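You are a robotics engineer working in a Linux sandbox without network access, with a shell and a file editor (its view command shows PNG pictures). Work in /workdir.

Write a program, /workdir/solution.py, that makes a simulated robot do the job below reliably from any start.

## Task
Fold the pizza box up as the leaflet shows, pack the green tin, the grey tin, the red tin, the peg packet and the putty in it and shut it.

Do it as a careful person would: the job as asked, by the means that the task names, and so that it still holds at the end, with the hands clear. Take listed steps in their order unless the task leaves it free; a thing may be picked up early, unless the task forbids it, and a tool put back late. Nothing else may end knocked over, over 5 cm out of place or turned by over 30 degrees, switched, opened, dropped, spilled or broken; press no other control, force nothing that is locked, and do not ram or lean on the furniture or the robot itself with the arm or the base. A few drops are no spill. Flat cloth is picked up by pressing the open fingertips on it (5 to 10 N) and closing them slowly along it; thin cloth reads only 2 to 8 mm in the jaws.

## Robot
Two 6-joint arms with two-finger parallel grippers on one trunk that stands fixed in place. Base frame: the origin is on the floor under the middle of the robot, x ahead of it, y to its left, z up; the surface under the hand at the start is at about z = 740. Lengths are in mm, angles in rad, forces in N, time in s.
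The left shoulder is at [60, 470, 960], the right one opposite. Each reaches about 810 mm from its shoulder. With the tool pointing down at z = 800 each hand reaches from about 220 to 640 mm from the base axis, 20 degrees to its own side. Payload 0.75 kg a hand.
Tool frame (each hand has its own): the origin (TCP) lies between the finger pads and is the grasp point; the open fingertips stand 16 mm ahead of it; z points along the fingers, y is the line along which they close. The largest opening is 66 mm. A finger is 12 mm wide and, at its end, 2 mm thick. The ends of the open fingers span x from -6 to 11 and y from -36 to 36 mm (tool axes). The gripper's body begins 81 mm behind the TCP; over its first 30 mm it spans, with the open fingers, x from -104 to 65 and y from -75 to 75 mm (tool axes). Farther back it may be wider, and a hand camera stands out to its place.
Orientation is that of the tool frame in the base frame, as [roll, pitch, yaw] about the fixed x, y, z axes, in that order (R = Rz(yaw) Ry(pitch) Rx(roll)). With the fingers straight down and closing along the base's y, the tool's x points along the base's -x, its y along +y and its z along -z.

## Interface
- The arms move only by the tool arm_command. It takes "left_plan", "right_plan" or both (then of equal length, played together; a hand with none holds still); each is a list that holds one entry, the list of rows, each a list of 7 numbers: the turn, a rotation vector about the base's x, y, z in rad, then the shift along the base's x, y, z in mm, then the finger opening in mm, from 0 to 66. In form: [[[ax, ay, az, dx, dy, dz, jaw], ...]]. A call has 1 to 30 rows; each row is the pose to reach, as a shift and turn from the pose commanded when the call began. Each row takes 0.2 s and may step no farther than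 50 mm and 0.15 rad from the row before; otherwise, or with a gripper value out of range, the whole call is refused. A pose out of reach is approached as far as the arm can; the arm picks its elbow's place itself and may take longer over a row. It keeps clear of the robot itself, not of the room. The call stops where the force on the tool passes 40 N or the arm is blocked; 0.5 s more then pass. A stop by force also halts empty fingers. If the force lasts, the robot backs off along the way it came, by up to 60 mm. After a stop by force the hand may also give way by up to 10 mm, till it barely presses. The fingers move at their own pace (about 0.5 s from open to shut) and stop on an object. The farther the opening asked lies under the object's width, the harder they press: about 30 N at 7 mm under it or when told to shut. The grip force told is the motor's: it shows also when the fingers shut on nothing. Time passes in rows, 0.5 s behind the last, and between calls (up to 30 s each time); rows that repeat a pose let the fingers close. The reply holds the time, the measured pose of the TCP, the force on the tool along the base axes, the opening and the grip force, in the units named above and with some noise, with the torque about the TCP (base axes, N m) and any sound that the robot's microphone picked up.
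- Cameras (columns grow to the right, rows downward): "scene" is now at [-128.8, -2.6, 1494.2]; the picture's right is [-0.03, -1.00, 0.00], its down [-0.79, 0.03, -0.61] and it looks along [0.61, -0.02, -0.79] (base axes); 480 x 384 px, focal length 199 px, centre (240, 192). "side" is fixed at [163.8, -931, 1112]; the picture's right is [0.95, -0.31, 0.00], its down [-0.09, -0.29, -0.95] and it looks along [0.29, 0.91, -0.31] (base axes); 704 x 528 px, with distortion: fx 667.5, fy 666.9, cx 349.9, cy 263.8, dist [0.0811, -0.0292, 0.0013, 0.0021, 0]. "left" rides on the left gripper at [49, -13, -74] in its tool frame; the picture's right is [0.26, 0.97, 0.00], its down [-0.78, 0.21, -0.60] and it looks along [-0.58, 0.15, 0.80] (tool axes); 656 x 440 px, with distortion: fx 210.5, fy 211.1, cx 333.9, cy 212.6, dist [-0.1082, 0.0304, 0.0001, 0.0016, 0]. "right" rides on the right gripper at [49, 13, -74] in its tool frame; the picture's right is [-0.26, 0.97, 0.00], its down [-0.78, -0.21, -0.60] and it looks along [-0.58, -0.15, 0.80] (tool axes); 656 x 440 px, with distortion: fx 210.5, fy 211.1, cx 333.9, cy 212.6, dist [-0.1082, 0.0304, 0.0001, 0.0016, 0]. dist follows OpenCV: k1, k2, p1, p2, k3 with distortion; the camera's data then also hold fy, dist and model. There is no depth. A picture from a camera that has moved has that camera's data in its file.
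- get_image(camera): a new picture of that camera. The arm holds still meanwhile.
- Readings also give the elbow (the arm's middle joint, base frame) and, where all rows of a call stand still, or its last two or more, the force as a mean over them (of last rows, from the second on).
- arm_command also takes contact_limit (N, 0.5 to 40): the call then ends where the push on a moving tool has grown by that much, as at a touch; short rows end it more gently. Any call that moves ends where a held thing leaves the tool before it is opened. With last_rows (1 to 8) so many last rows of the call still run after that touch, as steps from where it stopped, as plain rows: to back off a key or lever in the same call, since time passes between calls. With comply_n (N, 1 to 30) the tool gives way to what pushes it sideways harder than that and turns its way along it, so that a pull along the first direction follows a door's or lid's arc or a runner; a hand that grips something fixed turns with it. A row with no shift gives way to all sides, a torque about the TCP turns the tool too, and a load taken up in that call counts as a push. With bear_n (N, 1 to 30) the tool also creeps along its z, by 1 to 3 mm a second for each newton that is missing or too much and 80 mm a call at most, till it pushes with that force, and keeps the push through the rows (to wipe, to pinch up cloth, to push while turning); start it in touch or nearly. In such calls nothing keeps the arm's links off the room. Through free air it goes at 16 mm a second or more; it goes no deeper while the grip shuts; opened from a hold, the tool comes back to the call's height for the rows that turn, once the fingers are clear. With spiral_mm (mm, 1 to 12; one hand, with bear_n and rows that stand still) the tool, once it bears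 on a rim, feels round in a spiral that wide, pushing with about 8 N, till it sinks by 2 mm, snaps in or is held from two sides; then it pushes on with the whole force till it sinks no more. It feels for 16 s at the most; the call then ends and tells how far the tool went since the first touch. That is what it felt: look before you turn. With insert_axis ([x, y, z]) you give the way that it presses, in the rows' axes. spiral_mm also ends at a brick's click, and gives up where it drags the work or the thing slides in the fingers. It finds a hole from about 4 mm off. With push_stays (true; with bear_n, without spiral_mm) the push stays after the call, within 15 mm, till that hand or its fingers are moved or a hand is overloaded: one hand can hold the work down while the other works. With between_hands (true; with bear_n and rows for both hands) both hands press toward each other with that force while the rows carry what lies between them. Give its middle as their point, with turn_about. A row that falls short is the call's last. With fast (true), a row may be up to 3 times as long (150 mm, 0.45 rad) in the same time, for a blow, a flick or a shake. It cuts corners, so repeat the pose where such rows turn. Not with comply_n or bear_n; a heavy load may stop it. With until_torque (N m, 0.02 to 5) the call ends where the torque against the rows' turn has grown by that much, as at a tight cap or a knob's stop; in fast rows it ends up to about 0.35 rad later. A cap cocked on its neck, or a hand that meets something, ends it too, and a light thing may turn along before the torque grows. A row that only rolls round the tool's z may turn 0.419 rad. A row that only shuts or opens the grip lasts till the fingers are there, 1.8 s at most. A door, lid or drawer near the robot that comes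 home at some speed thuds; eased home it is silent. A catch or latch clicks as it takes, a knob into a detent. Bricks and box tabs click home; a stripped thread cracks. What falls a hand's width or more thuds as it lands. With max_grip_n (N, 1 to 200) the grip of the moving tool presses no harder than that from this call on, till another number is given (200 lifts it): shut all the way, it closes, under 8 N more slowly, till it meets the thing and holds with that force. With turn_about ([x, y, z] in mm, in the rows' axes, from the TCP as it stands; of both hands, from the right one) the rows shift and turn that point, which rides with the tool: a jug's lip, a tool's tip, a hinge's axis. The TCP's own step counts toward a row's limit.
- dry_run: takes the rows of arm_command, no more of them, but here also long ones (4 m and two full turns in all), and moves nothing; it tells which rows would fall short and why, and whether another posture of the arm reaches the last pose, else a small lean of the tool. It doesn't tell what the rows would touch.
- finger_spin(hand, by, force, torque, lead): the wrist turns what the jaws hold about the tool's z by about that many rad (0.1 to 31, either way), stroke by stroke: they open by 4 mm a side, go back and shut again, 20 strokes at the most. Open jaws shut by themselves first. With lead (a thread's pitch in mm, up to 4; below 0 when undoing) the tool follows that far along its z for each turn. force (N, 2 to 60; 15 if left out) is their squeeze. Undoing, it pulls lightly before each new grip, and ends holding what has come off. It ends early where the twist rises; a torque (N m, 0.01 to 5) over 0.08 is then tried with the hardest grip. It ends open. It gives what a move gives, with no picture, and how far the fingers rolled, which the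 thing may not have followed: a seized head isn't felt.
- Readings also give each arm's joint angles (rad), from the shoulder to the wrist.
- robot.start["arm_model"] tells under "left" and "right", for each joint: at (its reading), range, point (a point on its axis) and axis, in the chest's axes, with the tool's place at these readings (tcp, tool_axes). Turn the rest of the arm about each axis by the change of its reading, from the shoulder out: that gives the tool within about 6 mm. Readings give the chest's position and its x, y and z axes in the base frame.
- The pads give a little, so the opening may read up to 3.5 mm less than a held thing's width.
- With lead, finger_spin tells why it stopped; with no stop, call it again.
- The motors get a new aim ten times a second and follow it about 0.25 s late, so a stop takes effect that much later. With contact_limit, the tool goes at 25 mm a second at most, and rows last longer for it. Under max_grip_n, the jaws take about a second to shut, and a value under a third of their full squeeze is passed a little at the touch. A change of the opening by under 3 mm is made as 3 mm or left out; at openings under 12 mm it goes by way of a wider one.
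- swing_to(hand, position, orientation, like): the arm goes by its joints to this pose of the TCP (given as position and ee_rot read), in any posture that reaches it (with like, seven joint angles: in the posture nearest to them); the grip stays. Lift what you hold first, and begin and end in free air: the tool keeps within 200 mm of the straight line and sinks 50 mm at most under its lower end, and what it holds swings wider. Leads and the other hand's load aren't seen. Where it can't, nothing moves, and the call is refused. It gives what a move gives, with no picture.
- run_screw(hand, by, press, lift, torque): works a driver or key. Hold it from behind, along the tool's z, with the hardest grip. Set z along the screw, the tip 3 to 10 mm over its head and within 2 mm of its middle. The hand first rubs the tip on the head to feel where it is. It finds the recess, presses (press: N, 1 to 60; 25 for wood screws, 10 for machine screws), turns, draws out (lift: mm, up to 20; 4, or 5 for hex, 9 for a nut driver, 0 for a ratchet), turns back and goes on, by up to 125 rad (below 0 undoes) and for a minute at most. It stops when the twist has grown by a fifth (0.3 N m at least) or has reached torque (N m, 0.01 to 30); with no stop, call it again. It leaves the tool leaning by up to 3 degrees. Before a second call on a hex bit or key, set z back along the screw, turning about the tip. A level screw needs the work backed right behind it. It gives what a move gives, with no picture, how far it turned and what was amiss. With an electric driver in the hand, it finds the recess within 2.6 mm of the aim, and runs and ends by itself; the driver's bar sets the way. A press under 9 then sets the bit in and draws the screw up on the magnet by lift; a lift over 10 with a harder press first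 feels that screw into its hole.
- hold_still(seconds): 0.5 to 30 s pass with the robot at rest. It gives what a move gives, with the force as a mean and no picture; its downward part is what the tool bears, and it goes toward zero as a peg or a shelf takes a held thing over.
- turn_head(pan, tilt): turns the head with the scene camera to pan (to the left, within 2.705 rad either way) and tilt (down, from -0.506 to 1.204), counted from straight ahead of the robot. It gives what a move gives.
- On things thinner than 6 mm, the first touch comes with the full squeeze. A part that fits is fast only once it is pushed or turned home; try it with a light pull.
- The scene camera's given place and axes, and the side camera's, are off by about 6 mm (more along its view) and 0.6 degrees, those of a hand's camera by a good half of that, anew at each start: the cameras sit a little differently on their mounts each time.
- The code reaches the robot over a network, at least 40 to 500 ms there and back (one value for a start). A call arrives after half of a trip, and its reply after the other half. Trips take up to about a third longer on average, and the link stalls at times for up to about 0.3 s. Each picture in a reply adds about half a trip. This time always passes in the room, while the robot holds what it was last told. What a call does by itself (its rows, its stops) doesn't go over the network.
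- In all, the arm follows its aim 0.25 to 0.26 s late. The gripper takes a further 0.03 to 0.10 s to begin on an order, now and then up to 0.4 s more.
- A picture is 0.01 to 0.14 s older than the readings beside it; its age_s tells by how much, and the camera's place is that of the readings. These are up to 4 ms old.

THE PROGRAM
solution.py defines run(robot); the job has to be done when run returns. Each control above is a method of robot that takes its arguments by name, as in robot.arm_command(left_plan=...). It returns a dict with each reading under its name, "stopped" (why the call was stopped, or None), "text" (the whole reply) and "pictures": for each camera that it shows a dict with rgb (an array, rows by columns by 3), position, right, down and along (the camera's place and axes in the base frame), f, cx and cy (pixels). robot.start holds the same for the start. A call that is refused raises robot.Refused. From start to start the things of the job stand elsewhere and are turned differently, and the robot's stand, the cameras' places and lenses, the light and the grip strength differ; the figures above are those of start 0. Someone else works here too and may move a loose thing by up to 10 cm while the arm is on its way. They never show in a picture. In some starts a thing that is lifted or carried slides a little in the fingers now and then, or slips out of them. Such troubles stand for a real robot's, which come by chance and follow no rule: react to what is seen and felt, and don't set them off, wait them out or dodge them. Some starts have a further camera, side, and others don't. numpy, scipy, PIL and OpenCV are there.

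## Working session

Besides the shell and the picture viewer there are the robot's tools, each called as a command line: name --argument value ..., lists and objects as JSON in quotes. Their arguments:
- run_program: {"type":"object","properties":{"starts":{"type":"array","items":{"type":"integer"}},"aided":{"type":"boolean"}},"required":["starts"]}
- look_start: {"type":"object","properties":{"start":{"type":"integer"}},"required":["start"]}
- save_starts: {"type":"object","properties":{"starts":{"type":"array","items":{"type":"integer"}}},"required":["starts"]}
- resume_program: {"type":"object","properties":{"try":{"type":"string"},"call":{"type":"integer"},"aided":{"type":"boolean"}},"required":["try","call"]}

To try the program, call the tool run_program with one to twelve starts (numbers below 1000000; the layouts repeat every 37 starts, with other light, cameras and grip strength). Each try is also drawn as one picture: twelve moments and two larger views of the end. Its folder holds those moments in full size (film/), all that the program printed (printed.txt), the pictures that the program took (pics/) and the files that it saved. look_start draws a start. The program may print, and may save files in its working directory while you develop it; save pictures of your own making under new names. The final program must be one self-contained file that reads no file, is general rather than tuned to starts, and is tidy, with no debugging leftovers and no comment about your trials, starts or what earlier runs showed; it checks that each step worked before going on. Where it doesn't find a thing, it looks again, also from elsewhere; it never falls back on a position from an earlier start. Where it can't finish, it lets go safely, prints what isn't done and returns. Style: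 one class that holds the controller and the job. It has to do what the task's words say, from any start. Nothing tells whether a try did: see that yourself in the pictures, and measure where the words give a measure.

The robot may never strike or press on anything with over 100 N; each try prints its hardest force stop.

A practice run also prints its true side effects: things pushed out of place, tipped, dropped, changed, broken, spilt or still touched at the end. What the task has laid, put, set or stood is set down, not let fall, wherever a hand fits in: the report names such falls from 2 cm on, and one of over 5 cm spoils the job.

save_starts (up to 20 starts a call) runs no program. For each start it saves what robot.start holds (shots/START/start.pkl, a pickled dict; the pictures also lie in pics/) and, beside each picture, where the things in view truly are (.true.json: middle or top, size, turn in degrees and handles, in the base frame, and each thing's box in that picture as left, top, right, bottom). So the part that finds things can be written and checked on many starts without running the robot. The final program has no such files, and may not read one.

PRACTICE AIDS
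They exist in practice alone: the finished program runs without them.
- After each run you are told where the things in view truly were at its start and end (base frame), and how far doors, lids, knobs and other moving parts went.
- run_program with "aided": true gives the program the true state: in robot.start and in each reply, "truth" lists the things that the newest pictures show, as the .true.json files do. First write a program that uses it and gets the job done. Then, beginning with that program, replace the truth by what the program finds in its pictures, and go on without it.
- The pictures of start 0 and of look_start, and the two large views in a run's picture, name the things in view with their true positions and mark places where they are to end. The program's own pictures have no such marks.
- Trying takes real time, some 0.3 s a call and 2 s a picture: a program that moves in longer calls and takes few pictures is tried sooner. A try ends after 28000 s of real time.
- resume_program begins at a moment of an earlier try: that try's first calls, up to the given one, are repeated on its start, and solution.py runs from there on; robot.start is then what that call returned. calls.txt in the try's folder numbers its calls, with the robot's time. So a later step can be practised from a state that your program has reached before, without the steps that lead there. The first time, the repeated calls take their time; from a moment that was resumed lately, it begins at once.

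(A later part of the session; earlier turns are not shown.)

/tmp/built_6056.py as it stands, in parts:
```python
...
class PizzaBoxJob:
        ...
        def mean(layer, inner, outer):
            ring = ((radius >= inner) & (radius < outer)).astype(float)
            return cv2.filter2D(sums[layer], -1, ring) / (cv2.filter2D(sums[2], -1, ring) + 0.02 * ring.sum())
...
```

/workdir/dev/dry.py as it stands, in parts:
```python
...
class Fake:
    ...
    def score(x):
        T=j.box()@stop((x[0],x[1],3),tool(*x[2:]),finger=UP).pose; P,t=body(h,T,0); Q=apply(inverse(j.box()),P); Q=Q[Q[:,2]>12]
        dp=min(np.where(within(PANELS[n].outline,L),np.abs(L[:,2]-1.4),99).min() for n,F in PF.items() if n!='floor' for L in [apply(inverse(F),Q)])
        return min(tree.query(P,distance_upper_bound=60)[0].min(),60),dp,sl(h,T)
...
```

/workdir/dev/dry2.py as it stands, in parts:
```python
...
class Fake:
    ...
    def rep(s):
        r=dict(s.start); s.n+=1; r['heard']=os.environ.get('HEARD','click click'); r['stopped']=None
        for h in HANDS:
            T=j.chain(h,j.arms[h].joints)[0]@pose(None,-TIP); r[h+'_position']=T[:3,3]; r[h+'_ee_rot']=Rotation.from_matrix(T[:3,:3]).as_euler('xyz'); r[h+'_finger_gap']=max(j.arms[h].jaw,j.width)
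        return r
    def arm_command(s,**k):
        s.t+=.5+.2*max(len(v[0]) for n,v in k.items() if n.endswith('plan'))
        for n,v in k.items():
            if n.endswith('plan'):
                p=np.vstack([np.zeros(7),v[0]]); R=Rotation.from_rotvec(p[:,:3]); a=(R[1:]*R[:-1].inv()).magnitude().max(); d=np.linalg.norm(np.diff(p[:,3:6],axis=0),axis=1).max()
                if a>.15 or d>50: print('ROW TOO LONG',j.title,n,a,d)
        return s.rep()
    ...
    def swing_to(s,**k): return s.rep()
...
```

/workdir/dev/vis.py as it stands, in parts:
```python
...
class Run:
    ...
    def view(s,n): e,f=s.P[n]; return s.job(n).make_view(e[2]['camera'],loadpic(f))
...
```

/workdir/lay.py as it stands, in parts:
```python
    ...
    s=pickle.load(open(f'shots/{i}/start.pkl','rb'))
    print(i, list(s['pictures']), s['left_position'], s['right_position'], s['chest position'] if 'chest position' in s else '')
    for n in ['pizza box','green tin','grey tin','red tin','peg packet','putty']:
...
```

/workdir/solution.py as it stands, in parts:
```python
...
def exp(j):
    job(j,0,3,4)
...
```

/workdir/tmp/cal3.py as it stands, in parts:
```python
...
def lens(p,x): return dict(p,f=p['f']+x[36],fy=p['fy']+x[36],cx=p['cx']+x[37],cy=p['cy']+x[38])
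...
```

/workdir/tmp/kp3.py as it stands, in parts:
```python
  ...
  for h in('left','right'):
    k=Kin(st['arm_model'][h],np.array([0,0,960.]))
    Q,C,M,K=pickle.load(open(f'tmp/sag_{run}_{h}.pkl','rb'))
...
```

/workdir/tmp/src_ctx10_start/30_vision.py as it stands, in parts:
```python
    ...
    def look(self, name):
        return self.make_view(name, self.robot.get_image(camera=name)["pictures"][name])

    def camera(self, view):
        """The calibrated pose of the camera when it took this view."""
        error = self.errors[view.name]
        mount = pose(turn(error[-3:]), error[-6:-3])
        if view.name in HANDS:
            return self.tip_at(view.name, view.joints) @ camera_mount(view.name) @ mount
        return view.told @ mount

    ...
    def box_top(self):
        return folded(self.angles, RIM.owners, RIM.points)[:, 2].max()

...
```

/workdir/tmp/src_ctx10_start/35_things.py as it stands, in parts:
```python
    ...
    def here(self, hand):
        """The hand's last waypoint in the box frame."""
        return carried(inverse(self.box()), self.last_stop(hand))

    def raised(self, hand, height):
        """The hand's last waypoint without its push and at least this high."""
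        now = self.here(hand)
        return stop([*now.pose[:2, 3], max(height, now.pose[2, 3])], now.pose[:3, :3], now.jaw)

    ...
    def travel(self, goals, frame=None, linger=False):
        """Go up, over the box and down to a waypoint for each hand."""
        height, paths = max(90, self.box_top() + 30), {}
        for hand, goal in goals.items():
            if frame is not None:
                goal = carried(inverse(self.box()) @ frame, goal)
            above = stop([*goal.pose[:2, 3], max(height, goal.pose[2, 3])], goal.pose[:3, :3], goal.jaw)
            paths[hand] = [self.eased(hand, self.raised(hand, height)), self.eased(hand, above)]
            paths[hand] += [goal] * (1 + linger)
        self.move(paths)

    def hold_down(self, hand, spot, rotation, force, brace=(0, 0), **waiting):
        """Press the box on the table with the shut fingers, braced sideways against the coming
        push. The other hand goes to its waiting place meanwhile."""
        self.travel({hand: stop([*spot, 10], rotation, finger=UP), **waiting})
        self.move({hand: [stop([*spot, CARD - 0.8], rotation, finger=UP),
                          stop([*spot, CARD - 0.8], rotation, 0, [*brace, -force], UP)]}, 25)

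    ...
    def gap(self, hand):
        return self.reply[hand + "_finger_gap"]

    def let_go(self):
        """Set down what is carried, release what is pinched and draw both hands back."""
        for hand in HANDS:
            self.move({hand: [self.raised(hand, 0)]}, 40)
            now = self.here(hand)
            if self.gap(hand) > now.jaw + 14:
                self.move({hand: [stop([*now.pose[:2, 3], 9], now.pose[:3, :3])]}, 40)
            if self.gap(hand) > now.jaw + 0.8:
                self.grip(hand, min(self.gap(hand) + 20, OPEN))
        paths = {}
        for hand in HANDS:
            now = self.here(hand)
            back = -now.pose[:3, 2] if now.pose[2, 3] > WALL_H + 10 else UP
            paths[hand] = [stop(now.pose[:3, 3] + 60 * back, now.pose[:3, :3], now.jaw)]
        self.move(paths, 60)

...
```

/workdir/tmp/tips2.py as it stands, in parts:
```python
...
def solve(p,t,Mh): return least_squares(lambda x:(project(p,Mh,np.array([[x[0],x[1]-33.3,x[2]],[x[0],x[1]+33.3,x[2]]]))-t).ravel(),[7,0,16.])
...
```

```bash
cd /workdir && cat > src/10_head.py <<'E'
"""Fold a pizza box from its flat blank, pack five things into it and shut it.

The arms are soft and their readings are off, so the program first calibrates arms and cameras on
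the outline of the blank. It then keeps a model of the box (its place and the angle of each crease),
plans every fold in that model and fits the model to new pictures to check the fold.

Lengths are in mm and forces in N. Folds and leans are in degrees, joints and headings in rad.
A place is x, y and heading on the table; a pose or frame is a 4 x 4 matrix.
"""

import re
from contextlib import suppress
from functools import partial
from itertools import product
from types import SimpleNamespace

import cv2
import numpy as np
from scipy.ndimage import map_coordinates
from scipy.spatial.transform import Rotation

# ---------------------------------------------------------------- the robot
HANDS = {"left": 1, "right": -1}
JOINTS = [0, 1, 3, 4, 5, 6]  # the readings that belong to moving joints
TABLE_Z = 740.0
STAND_X, STAND_Z = 179.0, 833.0  # front edge of the robot's stand
TIP = np.array([3.0, 0.0, 16.0])  # middle between the fingertips, from the TCP
TIP_HALF = 5.3  # half the width of a fingertip
TIP_CORNERS = np.array([[TIP_HALF, -33.3, -0.3], [TIP_HALF, 33.3, -0.3]])
OPEN = 66.0
UP = np.array([0.0, 0.0, 1.0])
DOWN = np.diag([-1.0, 1.0, -1.0])  # rotation of a hand that points straight down
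BASE = np.eye(4)
CALL_ROWS, ROW_TIME, ROW_SHIFT, ROW_TURN = 30, 0.2, 48.0, 0.14
MOST_PUSH = 30.0
LEAST_BEND = 0.62  # of an elbow

# The hand as boxes in the fingertip frame: from and to in x, in y from its middle, and in z.
FINGER_BOXES = np.array([[-9, 9, 0, 7, -12, 0], [-14, 14, 0, 12, -26, -12],
                         [-20, 20, 0, 19, -44, -26], [-27, 27, 0, 28, -91, -44]])
BODY_BOXES = np.array([[-30, 30, 0, 75, -116, -91], [30, 62, 0, 28, -111, -91],
                       [-113, -30, 0, 25, -151, -111], [-33, 33, 0, 33, -245, -116]])

# Joint lag in rad: sag per unit of gravity load, and friction without and with that load.
LINK_WEIGHTS = np.array([0.8, 0.35, 1.0])
SAG = np.array([0.0, 24.8, 26.3, 74.0, 49.0, 0.0]) / 1000
FRICTION = np.array([4.9, 1.2, 6.0, 2.2, 2.0, 5.0]) / 1000
LOAD_FRICTION = np.array([0.0, 14.5, 3.7, 9.0, 9.0, 0.0]) / 1000
STIFFNESS = np.array([90, 265, 227, 78, 80, 20]) * 1000.0  # N mm per rad

# Spread of what is calibrated: joint zeros, shift and tilt of an arm's foot, camera mount.
ARM_SPREAD = np.array([.015, .012, .012, .045, .045, .045, 8, 8, 5, .003, .003,
                       2.5, 2.5, 3, .004, .004, .004])
CAMERA_SPREAD = np.array([5, 5, 8, .008, .008, .008])

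# Where the left and the right hand look from: x, y, height, yaw, lean along x and along y.
BOX_STATION = ((395, 125, 160, -90, 0, 10), (395, -300, 200, 90, 0, -10))
SEARCH_STATIONS = (((500, 150, 210, 0, -18, 8), (500, -220, 210, 0, -18, -5)),
                   ((390, 70, 200, 0, -8, 12), (390, -250, 200, 0, -8, 0)),
                   ((570, 250, 190, 0, -22, 0), (560, -350, 190, 0, -18, 0)),
                   ((300, 130, 200, 0, 0, 5), (300, -250, 200, 0, 0, -5)))

# ---------------------------------------------------------------- the box
# Box frame: origin on the table under the middle of the floor, u across the blank away from
# the robot, v toward the front wall, w up. Creases and ends are measured on the flat blank.
CARD = 2.8
SIDE_U, WALL_V, EAR_V, WALL_H = 91.5, 96.6, 93.2, 53.0
TOP_V, INNER_V, INNER_END_V = 149.6, 156.3, 206.3
WING_U, WING_END_U, FLAP_V, FLAP_END_V = 86.9, 131.5, 332.6, 378.0
FAR, FRONT = np.array([1.0, 0.0, 0.0]), np.array([0.0, 1.0, 0.0])
SIDES = {1: "far", -1: "near"}
FRONT_U = 5.0  # where the left hand works on the front wall
FOLD_KEPT = 0.6  # the share of a fold that stays when the card springs back
WORK_PLACE = np.array([395.0, -12.0, 0.0])  # both hands reach every panel here
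PACK_PLACE = np.array([345.0, -12.0, 0.0])  # leaves room for a hand behind the far side
GUESSES = np.array([(0, 0, 0), (0, 70, 0), (0, -70, 0), (0, 0, 0.4), (0, 0, -0.4),
                    (-70, 0, 0), (70, 0, 0)])  # shifts from which a displaced box is sought

# ---------------------------------------------------------------- the things to pack
# A colour is a cone in the plane of red over green and blue over green (logarithms against the
# white table): its direction, its half opening in degrees, and where its apex lies.
THINGS = {
    name: SimpleNamespace(size=np.array(size, float), round=size[0] == size[1],
                          hue=np.array(hue), opening=opening, apex=apex)
    for name, size, hue, opening, apex in (
        ("green tin", (33, 33, 24), (-0.99, -0.15), 22, 0.18),
        ("grey tin", (33, 33, 24), (-0.7, 0.7), 33, -0.14),
        ("red tin", (33, 33, 24), (1.0, -0.05), 28, 0.18),
        ("peg packet", (53, 36, 18), (0.08, -1.0), 16, 0.2),
        ("putty", (58, 34, 20), (-0.6, 0.8), 26, 0.15))}
SURE, DOUBTFUL = 0.75, 0.45  # scores of a sighting
TIN_HOMES = np.array([(-54, 32), (0, 44), (54, 32)])  # in the box frame
BLOCK_HOMES = np.array([(-36, -40), (36, -40)])
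PARKING = WORK_PLACE[:2] + ([(179, v) for v in range(-343, 213, 15)] + [(130, 202)])
LEAFLET_X, LEAFLET_SLOPE = 610.0, 0.5  # the hands stay this side of where the leaflet leans


def mirrored(half):
    """An outline that is symmetric in u, from its one half."""
    return half + [(-u, v) for u, v in reversed(half)]


def make_panels():
    """Each panel's parent, a point and the direction of its crease, and its flat outline."""
    table = {
        "floor": (None, (0, 0), (1, 0), mirrored([(SIDE_U, WALL_V), (SIDE_U, -WALL_V)])),
        "front": ("floor", (0, WALL_V), (1, 0), mirrored([(92.5, TOP_V), (92.5, WALL_V)])),
        "top": ("front", (0, TOP_V), (1, 0), mirrored([(88.7, INNER_V), (88.7, TOP_V)])),
        "inner": ("top", (0, INNER_V), (1, 0), mirrored(
            [(33, INNER_END_V), (34, 209.2), (67, 209.2), (68, INNER_END_V), (86, INNER_END_V),
             (88.5, INNER_V)])),
        "back": ("floor", (0, -WALL_V), (-1, 0), mirrored([(90, -WALL_V), (90, -TOP_V)])),
        "lid": ("back", (0, -TOP_V), (-1, 0), mirrored([(WING_U, -TOP_V), (WING_U, -FLAP_V)])),
        "flap": ("lid", (0, -FLAP_V), (-1, 0), mirrored([(82.3, -FLAP_V), (70.2, -FLAP_END_V)])),
    }
    side = [(SIDE_U, EAR_V), (144.4, EAR_V), (144.4, -EAR_V), (SIDE_U, -EAR_V)]
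    front_ear = [(94, EAR_V), (94, 152), (132.4, 152), (142.3, 133.5), (142.3, EAR_V)]
    back_ear = [(142.3, -EAR_V), (142.3, -134), (132.6, -153.4), (94, -153.4), (94, -EAR_V)]
    wing = [(WING_U, -157.7), (98.4, -160.9), (107.7, -168.2), (116.8, -179.5),
            (124.1, -191.5), (WING_END_U, -207.7), (WING_END_U, -309.8), (WING_U, -327.6)]
    for s, name in SIDES.items():
        for part, parent, point, axis, outline in (
                ("side", "floor", (SIDE_U, 0), (0, -s), side),
                ("front ear", name + " side", (118, EAR_V), (1, 0), front_ear),
                ("back ear", name + " side", (118, -EAR_V), (-1, 0), back_ear),
                ("wing", "lid", (WING_U, -241), (0, -s), wing)):
            table[f"{name} {part}"] = (parent, (s * point[0], point[1]), axis,
                                       [(s * u, v) for u, v in outline[::s]])
    return {name: SimpleNamespace(parent=parent, point=np.array([*point, CARD / 2]),
                                  axis=np.array([*axis, 0.0]),
                                  outline=np.array([(u, v, CARD / 2) for u, v in outline]))
            for name, (parent, point, axis, outline) in table.items()}


PANELS = make_panels()


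# ---------------------------------------------------------------- geometry
def cos(degrees):
    """The cosine of an angle in degrees."""
    return np.cos(np.radians(degrees))


def sin(degrees):
    """The sine of an angle in degrees."""
    return np.sin(np.radians(degrees))


def unit(vector):
    """The vector, or each of several, at length one."""
    vector = np.asarray(vector, float)
    return vector / (np.linalg.norm(vector, axis=-1, keepdims=True) + 1e-12)


def turn(vector):
    """The rotation matrix of a rotation vector."""
    return cv2.Rodrigues(np.asarray(vector, float))[0]


def turn_vector(rotation):
    """The rotation vector of a rotation matrix."""
    return Rotation.from_matrix(rotation).as_rotvec()


def turn_deg(axis, degrees):
    """The rotation by so many degrees about an axis."""
    return turn(unit(axis) * np.radians(degrees))


def pose(rotation=None, position=(0, 0, 0)):
    """A pose from its rotation and position."""
    result = np.eye(4)
    if rotation is not None:
        result[:3, :3] = rotation
    result[:3, 3] = position
    return result


def inverse(frame):
    """The inverse of a frame."""
    return pose(frame[:3, :3].T, -frame[:3, :3].T @ frame[:3, 3])


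def apply(frame, points):
    """Points that are given in a frame, in that frame's parent."""
    return np.asarray(points, float) @ frame[:3, :3].T + frame[:3, 3]


def about(rotation, point):
    """The frame that rotates about a point."""
    return pose(rotation, point - rotation @ point)


def shifted(frame, shift):
    """The frame, moved without a turn."""
    return pose(frame[:3, :3], frame[:3, 3] + shift)


def on_table(place):
    """The frame of a place on the table."""
    return pose(turn((0, 0, place[2])), (place[0], place[1], TABLE_Z))


def step_toward(start, end):
    """The end pose, or the pose on the way to it that one row may reach."""
    shift, spin = end[:3, 3] - start[:3, 3], turn_vector(end[:3, :3] @ start[:3, :3].T)
    share = 1 / max(1, np.linalg.norm(shift) / ROW_SHIFT, np.linalg.norm(spin) / ROW_TURN)
    return pose(turn(share * spin) @ start[:3, :3], start[:3, 3] + share * shift)


def tool(yaw=0.0, lean_u=0.0, lean_v=0.0):
    """A hand's rotation: rolled by yaw, the wrist leaning toward +v, then toward +u."""
    lean = turn_deg((0, 1, 0), lean_u) @ turn_deg((-1, 0, 0), lean_v)
    return lean @ turn_deg(UP, yaw) @ DOWN


def stop(position, rotation, jaw=0.0, push=(0, 0, 0), finger=(0, 0, 0)):
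    """A waypoint. The position is that of the middle between the fingertips, or else that of
    the lowest inner corner of the fingertip which lies in the direction `finger`."""
    side = np.sign(np.round(rotation[:, 1] @ finger, 3))
    lowest = np.clip(-60 * rotation[2, 0], -TIP_HALF, TIP_HALF) * np.any(finger)
    return SimpleNamespace(pose=pose(rotation, position - rotation @ (lowest, side * jaw / 2, 0)),
                           jaw=float(jaw), push=np.array(push, float))


def stop_at(frame, jaw=0.0, lift=0.0):
    """A waypoint at a pose, or so much above it."""
    return stop(frame[:3, 3] + lift * UP, frame[:3, :3], jaw)


def carried(frame, waypoint):
    """A waypoint that is given in a frame, in that frame's parent."""
    return SimpleNamespace(pose=frame @ waypoint.pose, jaw=waypoint.jaw,
                           push=frame[:3, :3] @ waypoint.push)


def panel_frames(angles):
    """For each panel the map from flat-blank coordinates to the box frame."""
    frames = {None: np.eye(4)}
    for name, panel in PANELS.items():
        fold = about(turn_deg(panel.axis, angles.get(name, 0.0)), panel.point)
        frames[name] = frames[panel.parent] @ fold
    del frames[None]
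    return frames


def folded(angles, owners, points, weight=1.0):
    """Points of the flat blank (directions, with weight 0) in the frame of the folded box."""
    frames = np.array(list(panel_frames(angles).values()))[owners]
    return np.einsum("nij,nj->ni", frames[:, :3, :3], points) + weight * frames[:, :3, 3]


def within(outline, points):
    """Which of the 2D points lie inside the polygon."""
    x, y = points[..., 0, None], points[..., 1, None]
    a, b = outline, np.roll(outline, -1, axis=0)
    cross = a[:, 0] + (y - a[:, 1]) * (b[:, 0] - a[:, 0]) / (b[:, 1] - a[:, 1] + 1e-9)
    return (((a[:, 1] > y) != (b[:, 1] > y)) & (x < cross)).sum(-1) % 2 == 1


def on_blank(points):
    """Which of the points, in the box frame, the flat blank covers."""
    return np.any([within(panel.outline, points) for panel in PANELS.values()], axis=0)


def make_rim(step=4.0):
    """Points round all panels of the flat blank, their outward normals and their panels."""
    points, normals, owners = [], [], []
    for k, panel in enumerate(PANELS.values()):
        for a, b in zip(panel.outline, np.roll(panel.outline, -1, axis=0)):
            length, along = np.linalg.norm(b - a), unit(b - a)
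            for t in np.linspace(2, length - 2, int(length / step)) if length > 6 else ():
                points.append(a + along * t)
                normals.append(np.cross(UP, along))
                owners.append(k)
    return SimpleNamespace(points=np.array(points), normals=np.array(normals),
                           owners=np.array(owners))


RIM = make_rim()


def cast(eye, points, level=0.0):
    """Where the lines from the eye through the points meet a level above the table."""
    drop = np.maximum(eye[2] - points[..., 2:], 10)
    return eye[:2] + (points - eye)[..., :2] * (eye[2] - level) / drop


def top_face(name, place):
    """The outline of a thing's top face, with its height above the table."""
    thing, angles = THINGS[name], np.radians(np.arange(0, 360, 22.5))
    ring = np.c_[np.cos(angles), np.sin(angles)]
    if not thing.round:
        ring /= np.abs(ring).max(1, keepdims=True)
    return apply(on_table(place), np.c_[ring / 2, np.ones(16)] * thing.size) - TABLE_Z * UP


def clearance(target, jaw, obstacles, load=None):
    """The least distance of the hand, and of a load of that size, from the obstacle points,
    or of the hand's body from the table."""
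    boxes = [FINGER_BOXES + (0, 0, jaw / 2, jaw / 2, 0, 0), BODY_BOXES]
    if load is not None:
        boxes.append([[-load[0] / 2, load[0] / 2, 0, jaw / 2, -load[2], 8]])
    boxes, local = np.vstack(boxes)[:, None], apply(inverse(target), obstacles)
    local[:, 1] = np.abs(local[:, 1])
    local = local[(np.abs(local[:, 0]) < 150) & (local[:, 1] < 110)]
    beyond = np.maximum(np.maximum(boxes[..., ::2] - local, local - boxes[..., 1::2]), 0)
    rise = np.c_[[target[2, 0], -abs(target[2, 1]), target[2, 2]]]
    lowest = (BODY_BOXES.reshape(-1, 3, 2) * rise).min(2).sum(1).min() + target[2, 3]
    return min(np.sqrt((beyond ** 2).sum(-1).min(initial=35.0 ** 2)), lowest - TABLE_Z - 6)


# ---------------------------------------------------------------- fitting
def climb(score, values, steps, scales):
    """Raise the score by trying steps, ever finer ones; return the values and their score."""
    best = score(values)
    for scale, step in product(scales, steps):
        for candidate in [values + k * scale * step for k in (-1, 1, -2, 2, -3, 3)]:
            gain = score(candidate) - best
            if gain > 0:
                values, best = candidate, best + gain
    return values, best


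def descend(values, prior, spread, terms):
    """Robust Gauss-Newton steps on the values, in place. A term holds a misfit function,
    the indices of the values that it depends on, its weight and its outlier scale."""
    for _ in range(3):
        normal = np.diag(1 / spread ** 2)
        slope = normal @ (values - prior)
        for misfit, free, weight, scale in terms:
            residual, columns = misfit(), []
            for k in free:
                values[k] += spread[k] * 1e-4
                columns.append((misfit() - residual) / (spread[k] * 1e-4))
                values[k] -= spread[k] * 1e-4
            jacobian = np.array(columns)
            weighted = jacobian * weight / (1 + (residual / scale) ** 2) ** 1.5
            normal[np.ix_(free, free)] += weighted @ jacobian.T
            slope[free] += weighted @ residual
        values -= np.linalg.solve(normal, slope)


# ---------------------------------------------------------------- pictures
def camera_mount(hand):
    """The hand camera's nominal pose in the fingertip frame."""
    s = HANDS[hand]
    along = unit([-0.577, 0.1528 * s, 0.802])
    right = unit([0.256 * s, 0.9667, 0.0])
    return pose(np.c_[right, np.cross(along, right), along], [48.7, -12.87 * s, -74.9] - TIP)


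def project(view, camera, points):
    """Pixels of the points, and whether they lie in the picture."""
    local = (points - camera[:3, 3]) @ camera[:3, :3]
    ahead = local[..., 2] > 0.36 * np.linalg.norm(local, axis=-1)
    depth = np.where(ahead, local[..., 2], 1e6)
    x, y = local[..., 0] / depth, local[..., 1] / depth
    (k1, k2, p1, p2, k3), lens = view.dist, view.lens
    r2 = x * x + y * y
    gain = 1 + r2 * (k1 + r2 * (k2 + r2 * k3))
    column = (x * gain + 2 * p1 * x * y + p2 * (r2 + 2 * x * x)) * lens[0, 0] + lens[0, 2]
    row = (y * gain + p1 * (r2 + 2 * y * y) + 2 * p2 * x * y) * lens[1, 1] + lens[1, 2]
    height, width = view.tan.shape
    seen = ahead & (column > 3) & (column < width - 4) & (row > 3) & (row < height - 4)
    return np.stack([column, row], axis=-1), seen


def sample(image, pixels):
    """The image's values at these pixels, interpolated."""
    return map_coordinates(image, [pixels[..., 1], pixels[..., 0]], order=1, mode="nearest")


def plan_grid(low, high, cell, height=0.0):
    """A grid of points at a height above the table."""
    x, y = np.meshgrid(*(np.arange(a, b, cell) for a, b in zip(low, high)), indexing="ij")
    return np.stack([x, y, np.full(x.shape, TABLE_Z + height)], axis=-1)


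def covered(votes, grid, polygons):
    """The sum of the votes on a grid that lie within any of the polygons."""
    mask, cell = np.zeros(votes.shape, np.uint8), grid[1, 0, 0] - grid[0, 0, 0]
    for polygon in polygons:
        corners = (polygon - grid[0, 0, :2])[:, ::-1] * 16 / cell
        cv2.fillPoly(mask, [np.round(corners).astype(np.int32)], 1, shift=4)
    return float((votes * mask).sum())


def shades(colour):
    """Lightness, red over green and blue over green, as logarithms against the table nearby."""
    red, green, blue = np.moveaxis(np.log(colour + 10), 2, 0)
    logs = np.dstack([(red + green + blue) / 3, red - green, blue - green])
    least = colour.min(2)
    white = np.median(logs[least >= np.percentile(least, 92)], axis=0)
    plain = (np.abs(logs - white) < (0.45, 0.08, 0.1)).all(2)[..., None] + np.float32(1e-4)
    sums = np.dstack([(logs - white) * (plain > 1), plain])[::8, ::8]
    sums = cv2.resize(cv2.GaussianBlur(sums, (0, 0), 7), least.shape[::-1])
    return logs - white - sums[..., :3] / (sums[..., 3:] + 0.02)


def likeness(view, name):
    """For each pixel, from 0 to 1, whether it has the colour of the thing."""
    thing, tint = THINGS[name], view.shade[..., 1:]
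    along, across = tint @ thing.hue, tint @ (thing.hue[::-1] * (1, -1))
    depth = (along - thing.apex) * sin(thing.opening) - np.abs(across) * cos(thing.opening)
    return np.clip(0.5 + depth / 0.03, 0, 1)


def ring_mean(plan, cell, inner, outer, weight=np.ones_like):
    """For each cell of a plan the mean over a ring round it, weighted according to the bearing."""
    count = int(outer / cell) + 1
    x, y = np.mgrid[-count:count + 1, -count:count + 1] * cell
    ring = np.clip(0.5 + np.minimum(np.hypot(x, y) - inner, outer - np.hypot(x, y)) / cell, 0, 1)
    return cv2.filter2D(plan.astype(np.float32), -1, ring * weight(np.arctan2(y, x)) / ring.sum())


def roundness(plan, cell, inner, outer):
    """For each cell of a plan, up to 1, how clearly an edge runs round it between these radii."""
    def weight(wave, sector, bearing):
        return 6 * wave(2 * bearing) * (bearing // (np.pi / 3) % 6 == sector)

    dx, dy = np.gradient(plan, cell)
    power = dx * dx + dy * dy + 0.02 ** 2
    parts = (((dx * dx - dy * dy) / power, np.cos), (2 * dx * dy / power, np.sin))
    sectors = [sum(ring_mean(part, cell, inner, outer, partial(weight, wave, sector))
                   for part, wave in parts) for sector in range(6)]
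    return (np.mean(sectors, axis=0) + np.min(sectors, axis=0)) / 2


def image_normals(view, camera, points, normals, tangents):
    """Pixels of points on an edge, the edge's outward normals there, and which are in view."""
    pixels, seen = project(view, camera, points)
    along = project(view, camera, points + tangents)[0] - pixels
    across = unit(np.stack([along[:, 1], -along[:, 0]], axis=1))
    outward = project(view, camera, points + normals)[0] - pixels
    return pixels, across * np.sign((outward * across).sum(1))[:, None], seen


def strongest_step(strength, offsets, reach):
    """For each row of edge strengths, the sub-pixel offset of its best peak and the peak."""
    rows = np.arange(len(strength))
    best = 3 + np.argmax(strength[:, 3:-3] * np.exp(-0.5 * (offsets[3:-3] / reach) ** 2), axis=1)
    near = best[:, None] + np.arange(-3, 4)
    peak = strength[rows, best]
    weight = np.maximum(strength[rows[:, None], near] - 0.4 * peak[:, None], 0) + 1e-9
    return (weight * offsets[near]).sum(1) / weight.sum(1), peak


def fingertip_pixels(views):
    """The corners of the two open fingertips, which stay dark in all views of a hand."""
    bright = np.percentile([view.colour.max(2) for view in views], 75, axis=0)
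    expected = project(views[0], camera_mount(views[0].name), TIP_CORNERS)[0]
    corners = []
    for (column, row), side in zip((expected - 25).astype(int), (-1, 1)):
        patch = cv2.resize(bright[row:row + 50, column:column + 50], None, fx=4, fy=4,
                           interpolation=cv2.INTER_CUBIC)
        dark = patch < np.percentile(patch, [3, 70]).mean()
        _, labels, stats, _ = cv2.connectedComponentsWithStats(dark.astype(np.uint8))
        ys, xs = np.nonzero(labels == 1 + stats[1:, cv2.CC_STAT_AREA].argmax())
        k = np.argmin(ys + 0.5 * side * xs)
        corners.append([column + (xs[k] - 1.5) / 4, row + (ys[k] - 2.5) / 4])
    return np.array(corners)


E
cat > src/20_ctrl.py <<'E'
class PizzaBoxJob:
    """The controller of both arms, their perception, and the job itself.

    A step that doesn't work out raises RuntimeError, and is tried again after a new look.
    """

    def __init__(self, robot):
        self.robot = robot
        self.reply = robot.start
        self.arms = {hand: self.make_arm(hand) for hand in HANDS}
        self.errors = {name: np.zeros(len(ARM_SPREAD if name in HANDS else CAMERA_SPREAD))
                       for name in robot.start["pictures"]}
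        self.place, self.goal = np.zeros(3), WORK_PLACE  # where the box is and should be
        self.angles = dict.fromkeys(PANELS, 0.0)
        self.loose = ()  # the creases being worked on, whose angles are in doubt
        self.things = {}
        self.sounds = []
        for hand in HANDS:
            self.resync(hand)

    # ------------------------------------------------------------ kinematics
    def make_arm(self, hand):
        """An arm's measures from the robot's model, and room for the state of its command."""
        model = self.reply["arm_model"][hand]
        points = np.array(model["point"])[JOINTS] + np.round(self.reply["chest position"])
        upper = points[2] - points[1]
        forward = np.cross(model["axis"][1], (0, 0, 1))
        return SimpleNamespace(
            shoulder=points[1], upper=np.linalg.norm(upper),
            kink=np.arctan2(upper @ forward, upper[2]) - model["at"][1],
            fore=np.linalg.norm(points[4] - points[2]),
            hand=TIP + (0, 0, np.linalg.norm(np.subtract(model["tcp"], model["point"][5]))),
            limits=np.array(model["range"])[JOINTS], sense=-HANDS[hand], jaw=OPEN,
            joints=None, command=None, drift=np.zeros(6), push=np.zeros(3), most_push=MOST_PUSH)

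    def chain(self, hand, joints):
        """Fingertip pose, joint places and joint axes of the nominal arm."""
        arm, q = self.arms[hand], joints
        waist = turn((0, 0, arm.sense * q[0]))
        fore = waist @ turn((0, q[1] + q[2] - np.pi / 2, 0)) @ turn((arm.sense * q[3], 0, 0))
        end = fore @ turn((0, q[4], 0)) @ turn((arm.sense * q[5], 0, 0)) @ turn((0, np.pi / 2, 0))
        lift = q[1] + arm.kink
        elbow = arm.shoulder + waist @ (np.sin(lift), 0, np.cos(lift)) * arm.upper
        wrist = elbow + fore[:, 0] * arm.fore
        places = np.array([arm.shoulder, arm.shoulder, elbow, wrist, wrist, wrist])
        axes = np.array([arm.sense * waist[:, 2], waist[:, 1], waist[:, 1],
                         arm.sense * fore[:, 0], fore[:, 1], arm.sense * end[:, 2]])
        return pose(end, wrist + end @ arm.hand), places, axes

    def nominal_joints(self, hand, target):
        """Joint angles of the nominal arm for a fingertip pose, elbow up and wrist down."""
        arm = self.arms[hand]
        x, y, z = target[:3, 3] - target[:3, :3] @ arm.hand - arm.shoulder
        a, b = arm.upper, arm.fore
        c = min(np.linalg.norm([x, y, z]), a + b - 0.01)
        lift = np.arctan2(np.hypot(x, y), z) - np.arccos((a * a + c * c - b * b) / (2 * a * c))
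        bend = np.pi - np.arccos((a * a + b * b - c * c) / (2 * a * b))
        heading = np.arctan2(y, x)
        fore = turn((0, 0, heading)) @ turn((0, lift + bend - np.pi / 2, 0))
        rest = fore.T @ target[:3, :3] @ turn((0, -np.pi / 2, 0))
        return np.array([arm.sense * heading, lift - arm.kink, bend + arm.kink,
                         arm.sense * np.arctan2(rest[1, 0], -rest[2, 0]),
                         np.arccos(np.clip(rest[0, 0], -1, 1)),
                         arm.sense * np.arctan2(rest[0, 1], rest[0, 2])])

    def foot_error(self, hand):
        """How the arm's foot stands off its nominal pose."""
        error = self.errors[hand]
        return shifted(about(turn((*error[9:11], 0)), self.arms[hand].shoulder), error[6:9])

    def tip_at(self, hand, joints):
        """The calibrated pose of the fingertips at these joint readings."""
        return self.foot_error(hand) @ self.chain(hand, joints + self.errors[hand][:6])[0]

    def joints_for(self, hand, target):
        """The joint readings at which the fingertips have this pose."""
        nominal = self.nominal_joints(hand, inverse(self.foot_error(hand)) @ target)
        return nominal - self.errors[hand][:6]

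    def slack(self, hand, target):
        """How far (rad) the pose keeps the joints from their limits and singular postures."""
        joints, limits = self.joints_for(hand, target), self.arms[hand].limits
        return min(*(joints - limits[:, 0] - 0.08), *(limits[:, 1] - 0.08 - joints),
                   joints[2] - LEAST_BEND, joints[4] - 0.25)

    def reachable(self, hand, target, margin=0.1):
        """The pose, leant toward the shoulder by as much as the arm needs to reach it."""
        axis = np.cross(UP, self.arms[hand].shoulder - target[:3, 3])
        for degrees in range(60):
            leant = pose(turn_deg(axis, degrees) @ target[:3, :3], target[:3, 3])
            if self.joints_for(hand, leant)[2] > LEAST_BEND + margin:
                break
        return leant

    def read_joints(self, hand):
        """The joint readings, taken from the TCP's pose, which is told more finely."""
        rotation = Rotation.from_euler("xyz", self.reply[hand + "_ee_rot"]).as_matrix()
        return self.nominal_joints(
            hand, pose(rotation, self.reply[hand + "_position"] + rotation @ TIP))

    def gap(self, hand):
        """The measured opening of the fingers."""
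        return self.reply[hand + "_finger_gap"]

    def tip(self, hand):
        """Where the fingertips have got to."""
        return self.tip_at(hand, self.read_joints(hand))

    def aim(self, hand):
        """Where the fingertips were last sent."""
        return self.tip_at(hand, self.arms[hand].joints)

    def lag(self, hand):
        """How far the fingertips are from where they were sent, in the box's axes."""
        return (self.tip(hand) - self.aim(hand))[:3, 3] @ self.box()[:3, :3]

    def strain(self, hand, joints):
        """How far the joints must be overdriven for the fingertips to push as wanted."""
        arm, (frame, places, axes) = self.arms[hand], self.chain(hand, joints)
        push = arm.push / max(1, np.linalg.norm(arm.push) / arm.most_push)
        return np.cross(axes, frame[:3, 3] - places) @ push / STIFFNESS

    def command_for(self, hand, joints, drift):
        """The TCP command that lands the soft arm on these joints when they move as in drift."""
        frame, places, axes = self.chain(hand, joints)
        masses = np.array([places[2], places[4], places[4] + 100 * frame[:3, 2]])
        levers = np.cross(masses[None] - places[:, None], (0, 0, -0.001))
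        moments = np.einsum("jmk,jk->jm", levers, axes)
        moments[3:, 0] = 0
        load = moments @ LINK_WEIGHTS
        sent = joints - SAG * load + drift * (FRICTION + LOAD_FRICTION * np.abs(load))
        sent += self.strain(hand, joints)
        return self.chain(hand, sent)[0] @ pose(None, -TIP)

    # ------------------------------------------------------------ motion
    def resync(self, hand):
        """Take the command from the readings, where it isn't known."""
        arm = self.arms[hand]
        arm.joints, arm.drift, arm.push = self.read_joints(hand), np.zeros(6), np.zeros(3)
        arm.command = self.command_for(hand, arm.joints, arm.drift)

    def anchor(self, hand):
        """Command the hand to where it is, so that its command is known again."""
        self.resync(hand)
        with suppress(self.robot.Refused):
            self.swing(hand, self.tip(hand))

    def swing(self, hand, target):
        """Go to a pose in free air by an absolute command, so that the command is known."""
        arm = self.arms[hand]
        joints = self.joints_for(hand, target)
        drift = np.clip((joints - arm.joints) / 0.02, -1, 1)
        command = self.command_for(hand, joints, drift)
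        self.reply = self.robot.swing_to(
            hand=hand, position=command[:3, 3].tolist(),
            orientation=Rotation.from_matrix(command[:3, :3]).as_euler("xyz").tolist(),
            like=np.insert(joints, 2, 0.0).tolist())
        arm.joints, arm.drift, arm.command = joints, drift, command

    def between(self, hand, start, end):
        """A function for the poses from start to end, with the way's length and angle.
        The wrist rolls the way that its range allows."""
        normal = np.cross(start[:3, 2], end[:3, 2])
        lean = unit(normal) * np.arctan2(np.linalg.norm(normal), start[:3, 2] @ end[:3, 2])
        roll = turn_vector((turn(lean) @ start[:3, :3]).T @ end[:3, :3])[2]
        wrist = self.joints_for(hand, end)[5] - self.joints_for(hand, start)[5]
        roll += 2 * np.pi * round((self.arms[hand].sense * wrist - roll) / (2 * np.pi))
        shift = end[:3, 3] - start[:3, 3]

        def at(t):
            return pose(turn(lean * t) @ start[:3, :3] @ turn((0, 0, roll * t)),
                        start[:3, 3] + shift * t)

        return at, np.linalg.norm(shift), np.hypot(np.linalg.norm(lean), roll)

    def last_stop(self, hand):
        """The hand's last waypoint in the base frame."""
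        arm = self.arms[hand]
        return SimpleNamespace(pose=self.aim(hand), jaw=arm.jaw, push=arm.push)

    def move(self, paths, speed=150.0, frame=None):
        """Lead the hands through their waypoints, which are given in the box frame unless another
        frame is named. Two hands keep step waypoint by waypoint."""
        frame = self.box() if frame is None else frame
        stops = {hand: [self.last_stop(hand)] + [carried(frame, point) for point in path]
                 for hand, path in paths.items()}
        for hand, path in stops.items():
            for point in path[1:]:
                point.pose = self.reachable(hand, point.pose, -0.1)
        rows = {hand: [] for hand in paths}
        for k in range(max(map(len, stops.values())) - 1):
            ends = {hand: (path + path[-1:] * (k + 1))[k:k + 2] for hand, path in stops.items()}
            legs, count = {}, 0.01
            for hand, (a, b) in ends.items():
                legs[hand], length, angle = self.between(hand, a.pose, b.pose)
                count = max(count, (length + abs(b.jaw - a.jaw) / 4) / (speed * ROW_TIME),
                            angle / np.clip(speed / 500, 0.04, 0.11),
                            np.linalg.norm(b.push - a.push) / 3)
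            for t in np.linspace(0, 1, int(np.ceil(count - 0.001)) + 1)[1:]:
                for hand, (a, b) in ends.items():
                    rows[hand].append(SimpleNamespace(
                        pose=legs[hand](t), jaw=a.jaw + (b.jaw - a.jaw) * t,
                        push=a.push + (b.push - a.push) * t))
        # The jaws answer about a row sooner than the arm does, so they are told a row later.
        if any(len({point.jaw for point in path}) > 1 for path in stops.values()):
            for hand, points in rows.items():
                jaws = [self.arms[hand].jaw] + [point.jaw for point in points]
                rows[hand] = [SimpleNamespace(pose=point.pose, jaw=jaw, push=point.push)
                              for point, jaw in zip(points + points[-1:], jaws)]
        self.play(rows)

    def plan(self, hand, points):
        """The rows of one call for these waypoints (base frame)."""
        arm, rows = self.arms[hand], []
        origin = arm.command
        for point in points:
            before = arm.joints + self.strain(hand, arm.joints)
            arm.joints = self.joints_for(hand, point.pose)
            arm.push, arm.jaw = point.push, float(np.clip(point.jaw, 0, OPEN))
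            step = arm.joints + self.strain(hand, arm.joints) - before
            arm.drift = np.clip(arm.drift + step / 0.0005, -1, 1)
            arm.command = step_toward(arm.command, self.command_for(hand, arm.joints, arm.drift))
            rows.append([*turn_vector(arm.command[:3, :3] @ origin[:3, :3].T).tolist(),
                         *(arm.command[:3, 3] - origin[:3, 3]).tolist(), arm.jaw])
        return rows

    def play(self, rows):
        """Send waypoints (base frame) as they are, one a row."""
        if any(self.slack(hand, point.pose) < -0.2 for hand in rows for point in rows[hand]):
            raise RuntimeError("a pose is out of reach")
        while any(rows.values()):
            self.reply = self.robot.arm_command(
                **{hand + "_plan": [self.plan(hand, rows[hand][:CALL_ROWS])] for hand in rows})
            self.sounds += re.findall(r"\w+", str(self.reply.get("heard")))
            short = [hand for hand in rows if hand + " hand out of reach" in self.reply["text"]]
            done = self.take_up(rows, self.reply["stopped"]) if self.reply["stopped"] else CALL_ROWS
            for hand in short:
                self.anchor(hand)
            rows = {hand: points[done:] for hand, points in rows.items()}

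    def take_up(self, rows, reason):
        """After a harmless stop, bring both hands back to where they left off, and tell the row.
        Card that yields between the jaws reads as a slip; a press that was too firm is eased."""
        goals = {hand: [self.last_stop(hand)] for hand in HANDS}
        pushes = {hand: min(np.linalg.norm(arm.push), arm.most_push)
                  for hand, arm in self.arms.items()}
        harmless = "held thing" in reason
        for hand, push in pushes.items():
            if hand in reason and "force" in reason and push > 19.5:
                self.arms[hand].most_push, harmless = push - 4, min(pushes.values()) < 12
            self.anchor(hand)
        row = re.search(r"row (\d+)", reason)
        if not (row and harmless):
            raise RuntimeError(reason)
        goals.update({hand: points[:int(row[1])][-1:] for hand, points in rows.items()})
        self.move({hand: [stop_at(point.pose, point.jaw), point]
                   for hand, (point,) in goals.items()}, 40, BASE)
        return int(row[1])

    def grip(self, hand, jaw):
        """Set the finger opening with the arm at rest; return the opening reached."""
        self.arms[hand].jaw = float(jaw)
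        self.play({hand: [self.last_stop(hand)] * 2})
        return self.gap(hand)

    def here(self, hand):
        """The hand's last waypoint in the box frame."""
        return carried(inverse(self.box()), self.last_stop(hand))

    def raised(self, hand, height):
        """The hand's last waypoint without its push and at least this high."""
        now = self.here(hand)
        return stop([*now.pose[:2, 3], max(height, now.pose[2, 3])], now.pose[:3, :3], now.jaw)

    def eased(self, hand, waypoint):
        """A waypoint in free air, leant as far as the arm needs to reach it."""
        leant = self.reachable(hand, self.box() @ waypoint.pose, 0)
        return stop_at(inverse(self.box()) @ leant, waypoint.jaw)

    def travel(self, goals, frame=None, linger=False):
        """Go up, over the box and down to a waypoint for each hand."""
        height, paths = max(90, self.box_top() + 30), {}
        for hand, goal in goals.items():
            if frame is not None:
                goal = carried(inverse(self.box()) @ frame, goal)
            above = stop_at(goal.pose, goal.jaw, max(0, height - goal.pose[2, 3]))
            paths[hand] = [self.eased(hand, self.raised(hand, height)), self.eased(hand, above)]
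            paths[hand] += [goal] * (1 + linger)
        self.move(paths)

    def hold_down(self, hand, spot, rotation, force, brace=(0, 0), **waiting):
        """Press the box on the table with the shut fingers, braced sideways against the coming
        push. The other hand goes to its waiting place meanwhile."""
        self.travel({hand: stop([*spot, 10], rotation, finger=UP), **waiting})
        self.move({hand: [stop([*spot, CARD - 0.8], rotation, finger=UP),
                          stop([*spot, CARD - 0.8], rotation, 0, [*brace, -force], UP)]}, 25)

    def let_up(self, hand):
        """End the hand's push and lift it off."""
        now = self.here(hand)
        self.move({hand: [self.raised(hand, 0), self.raised(hand, now.pose[2, 3] + 8)]}, 40)

    def let_go(self):
        """Set down what is carried, release what is pinched and draw both hands back."""
        for hand in HANDS:
            self.move({hand: [self.raised(hand, 0)]}, 40)
            now = self.here(hand)
            if self.gap(hand) > now.jaw + 14:
                self.move({hand: [stop([*now.pose[:2, 3], 9], now.pose[:3, :3])]}, 40)
            if self.gap(hand) > now.jaw + 0.8:
                self.grip(hand, min(self.gap(hand) + 20, OPEN))
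        paths = {}
        for hand in HANDS:
            now = self.here(hand)
            back = -now.pose[:3, 2] if now.pose[2, 3] > WALL_H + 10 else UP
            paths[hand] = [stop_at(shifted(now.pose, 60 * back), now.jaw)]
        self.move(paths, 60)

E
```

```text
(no output)
```

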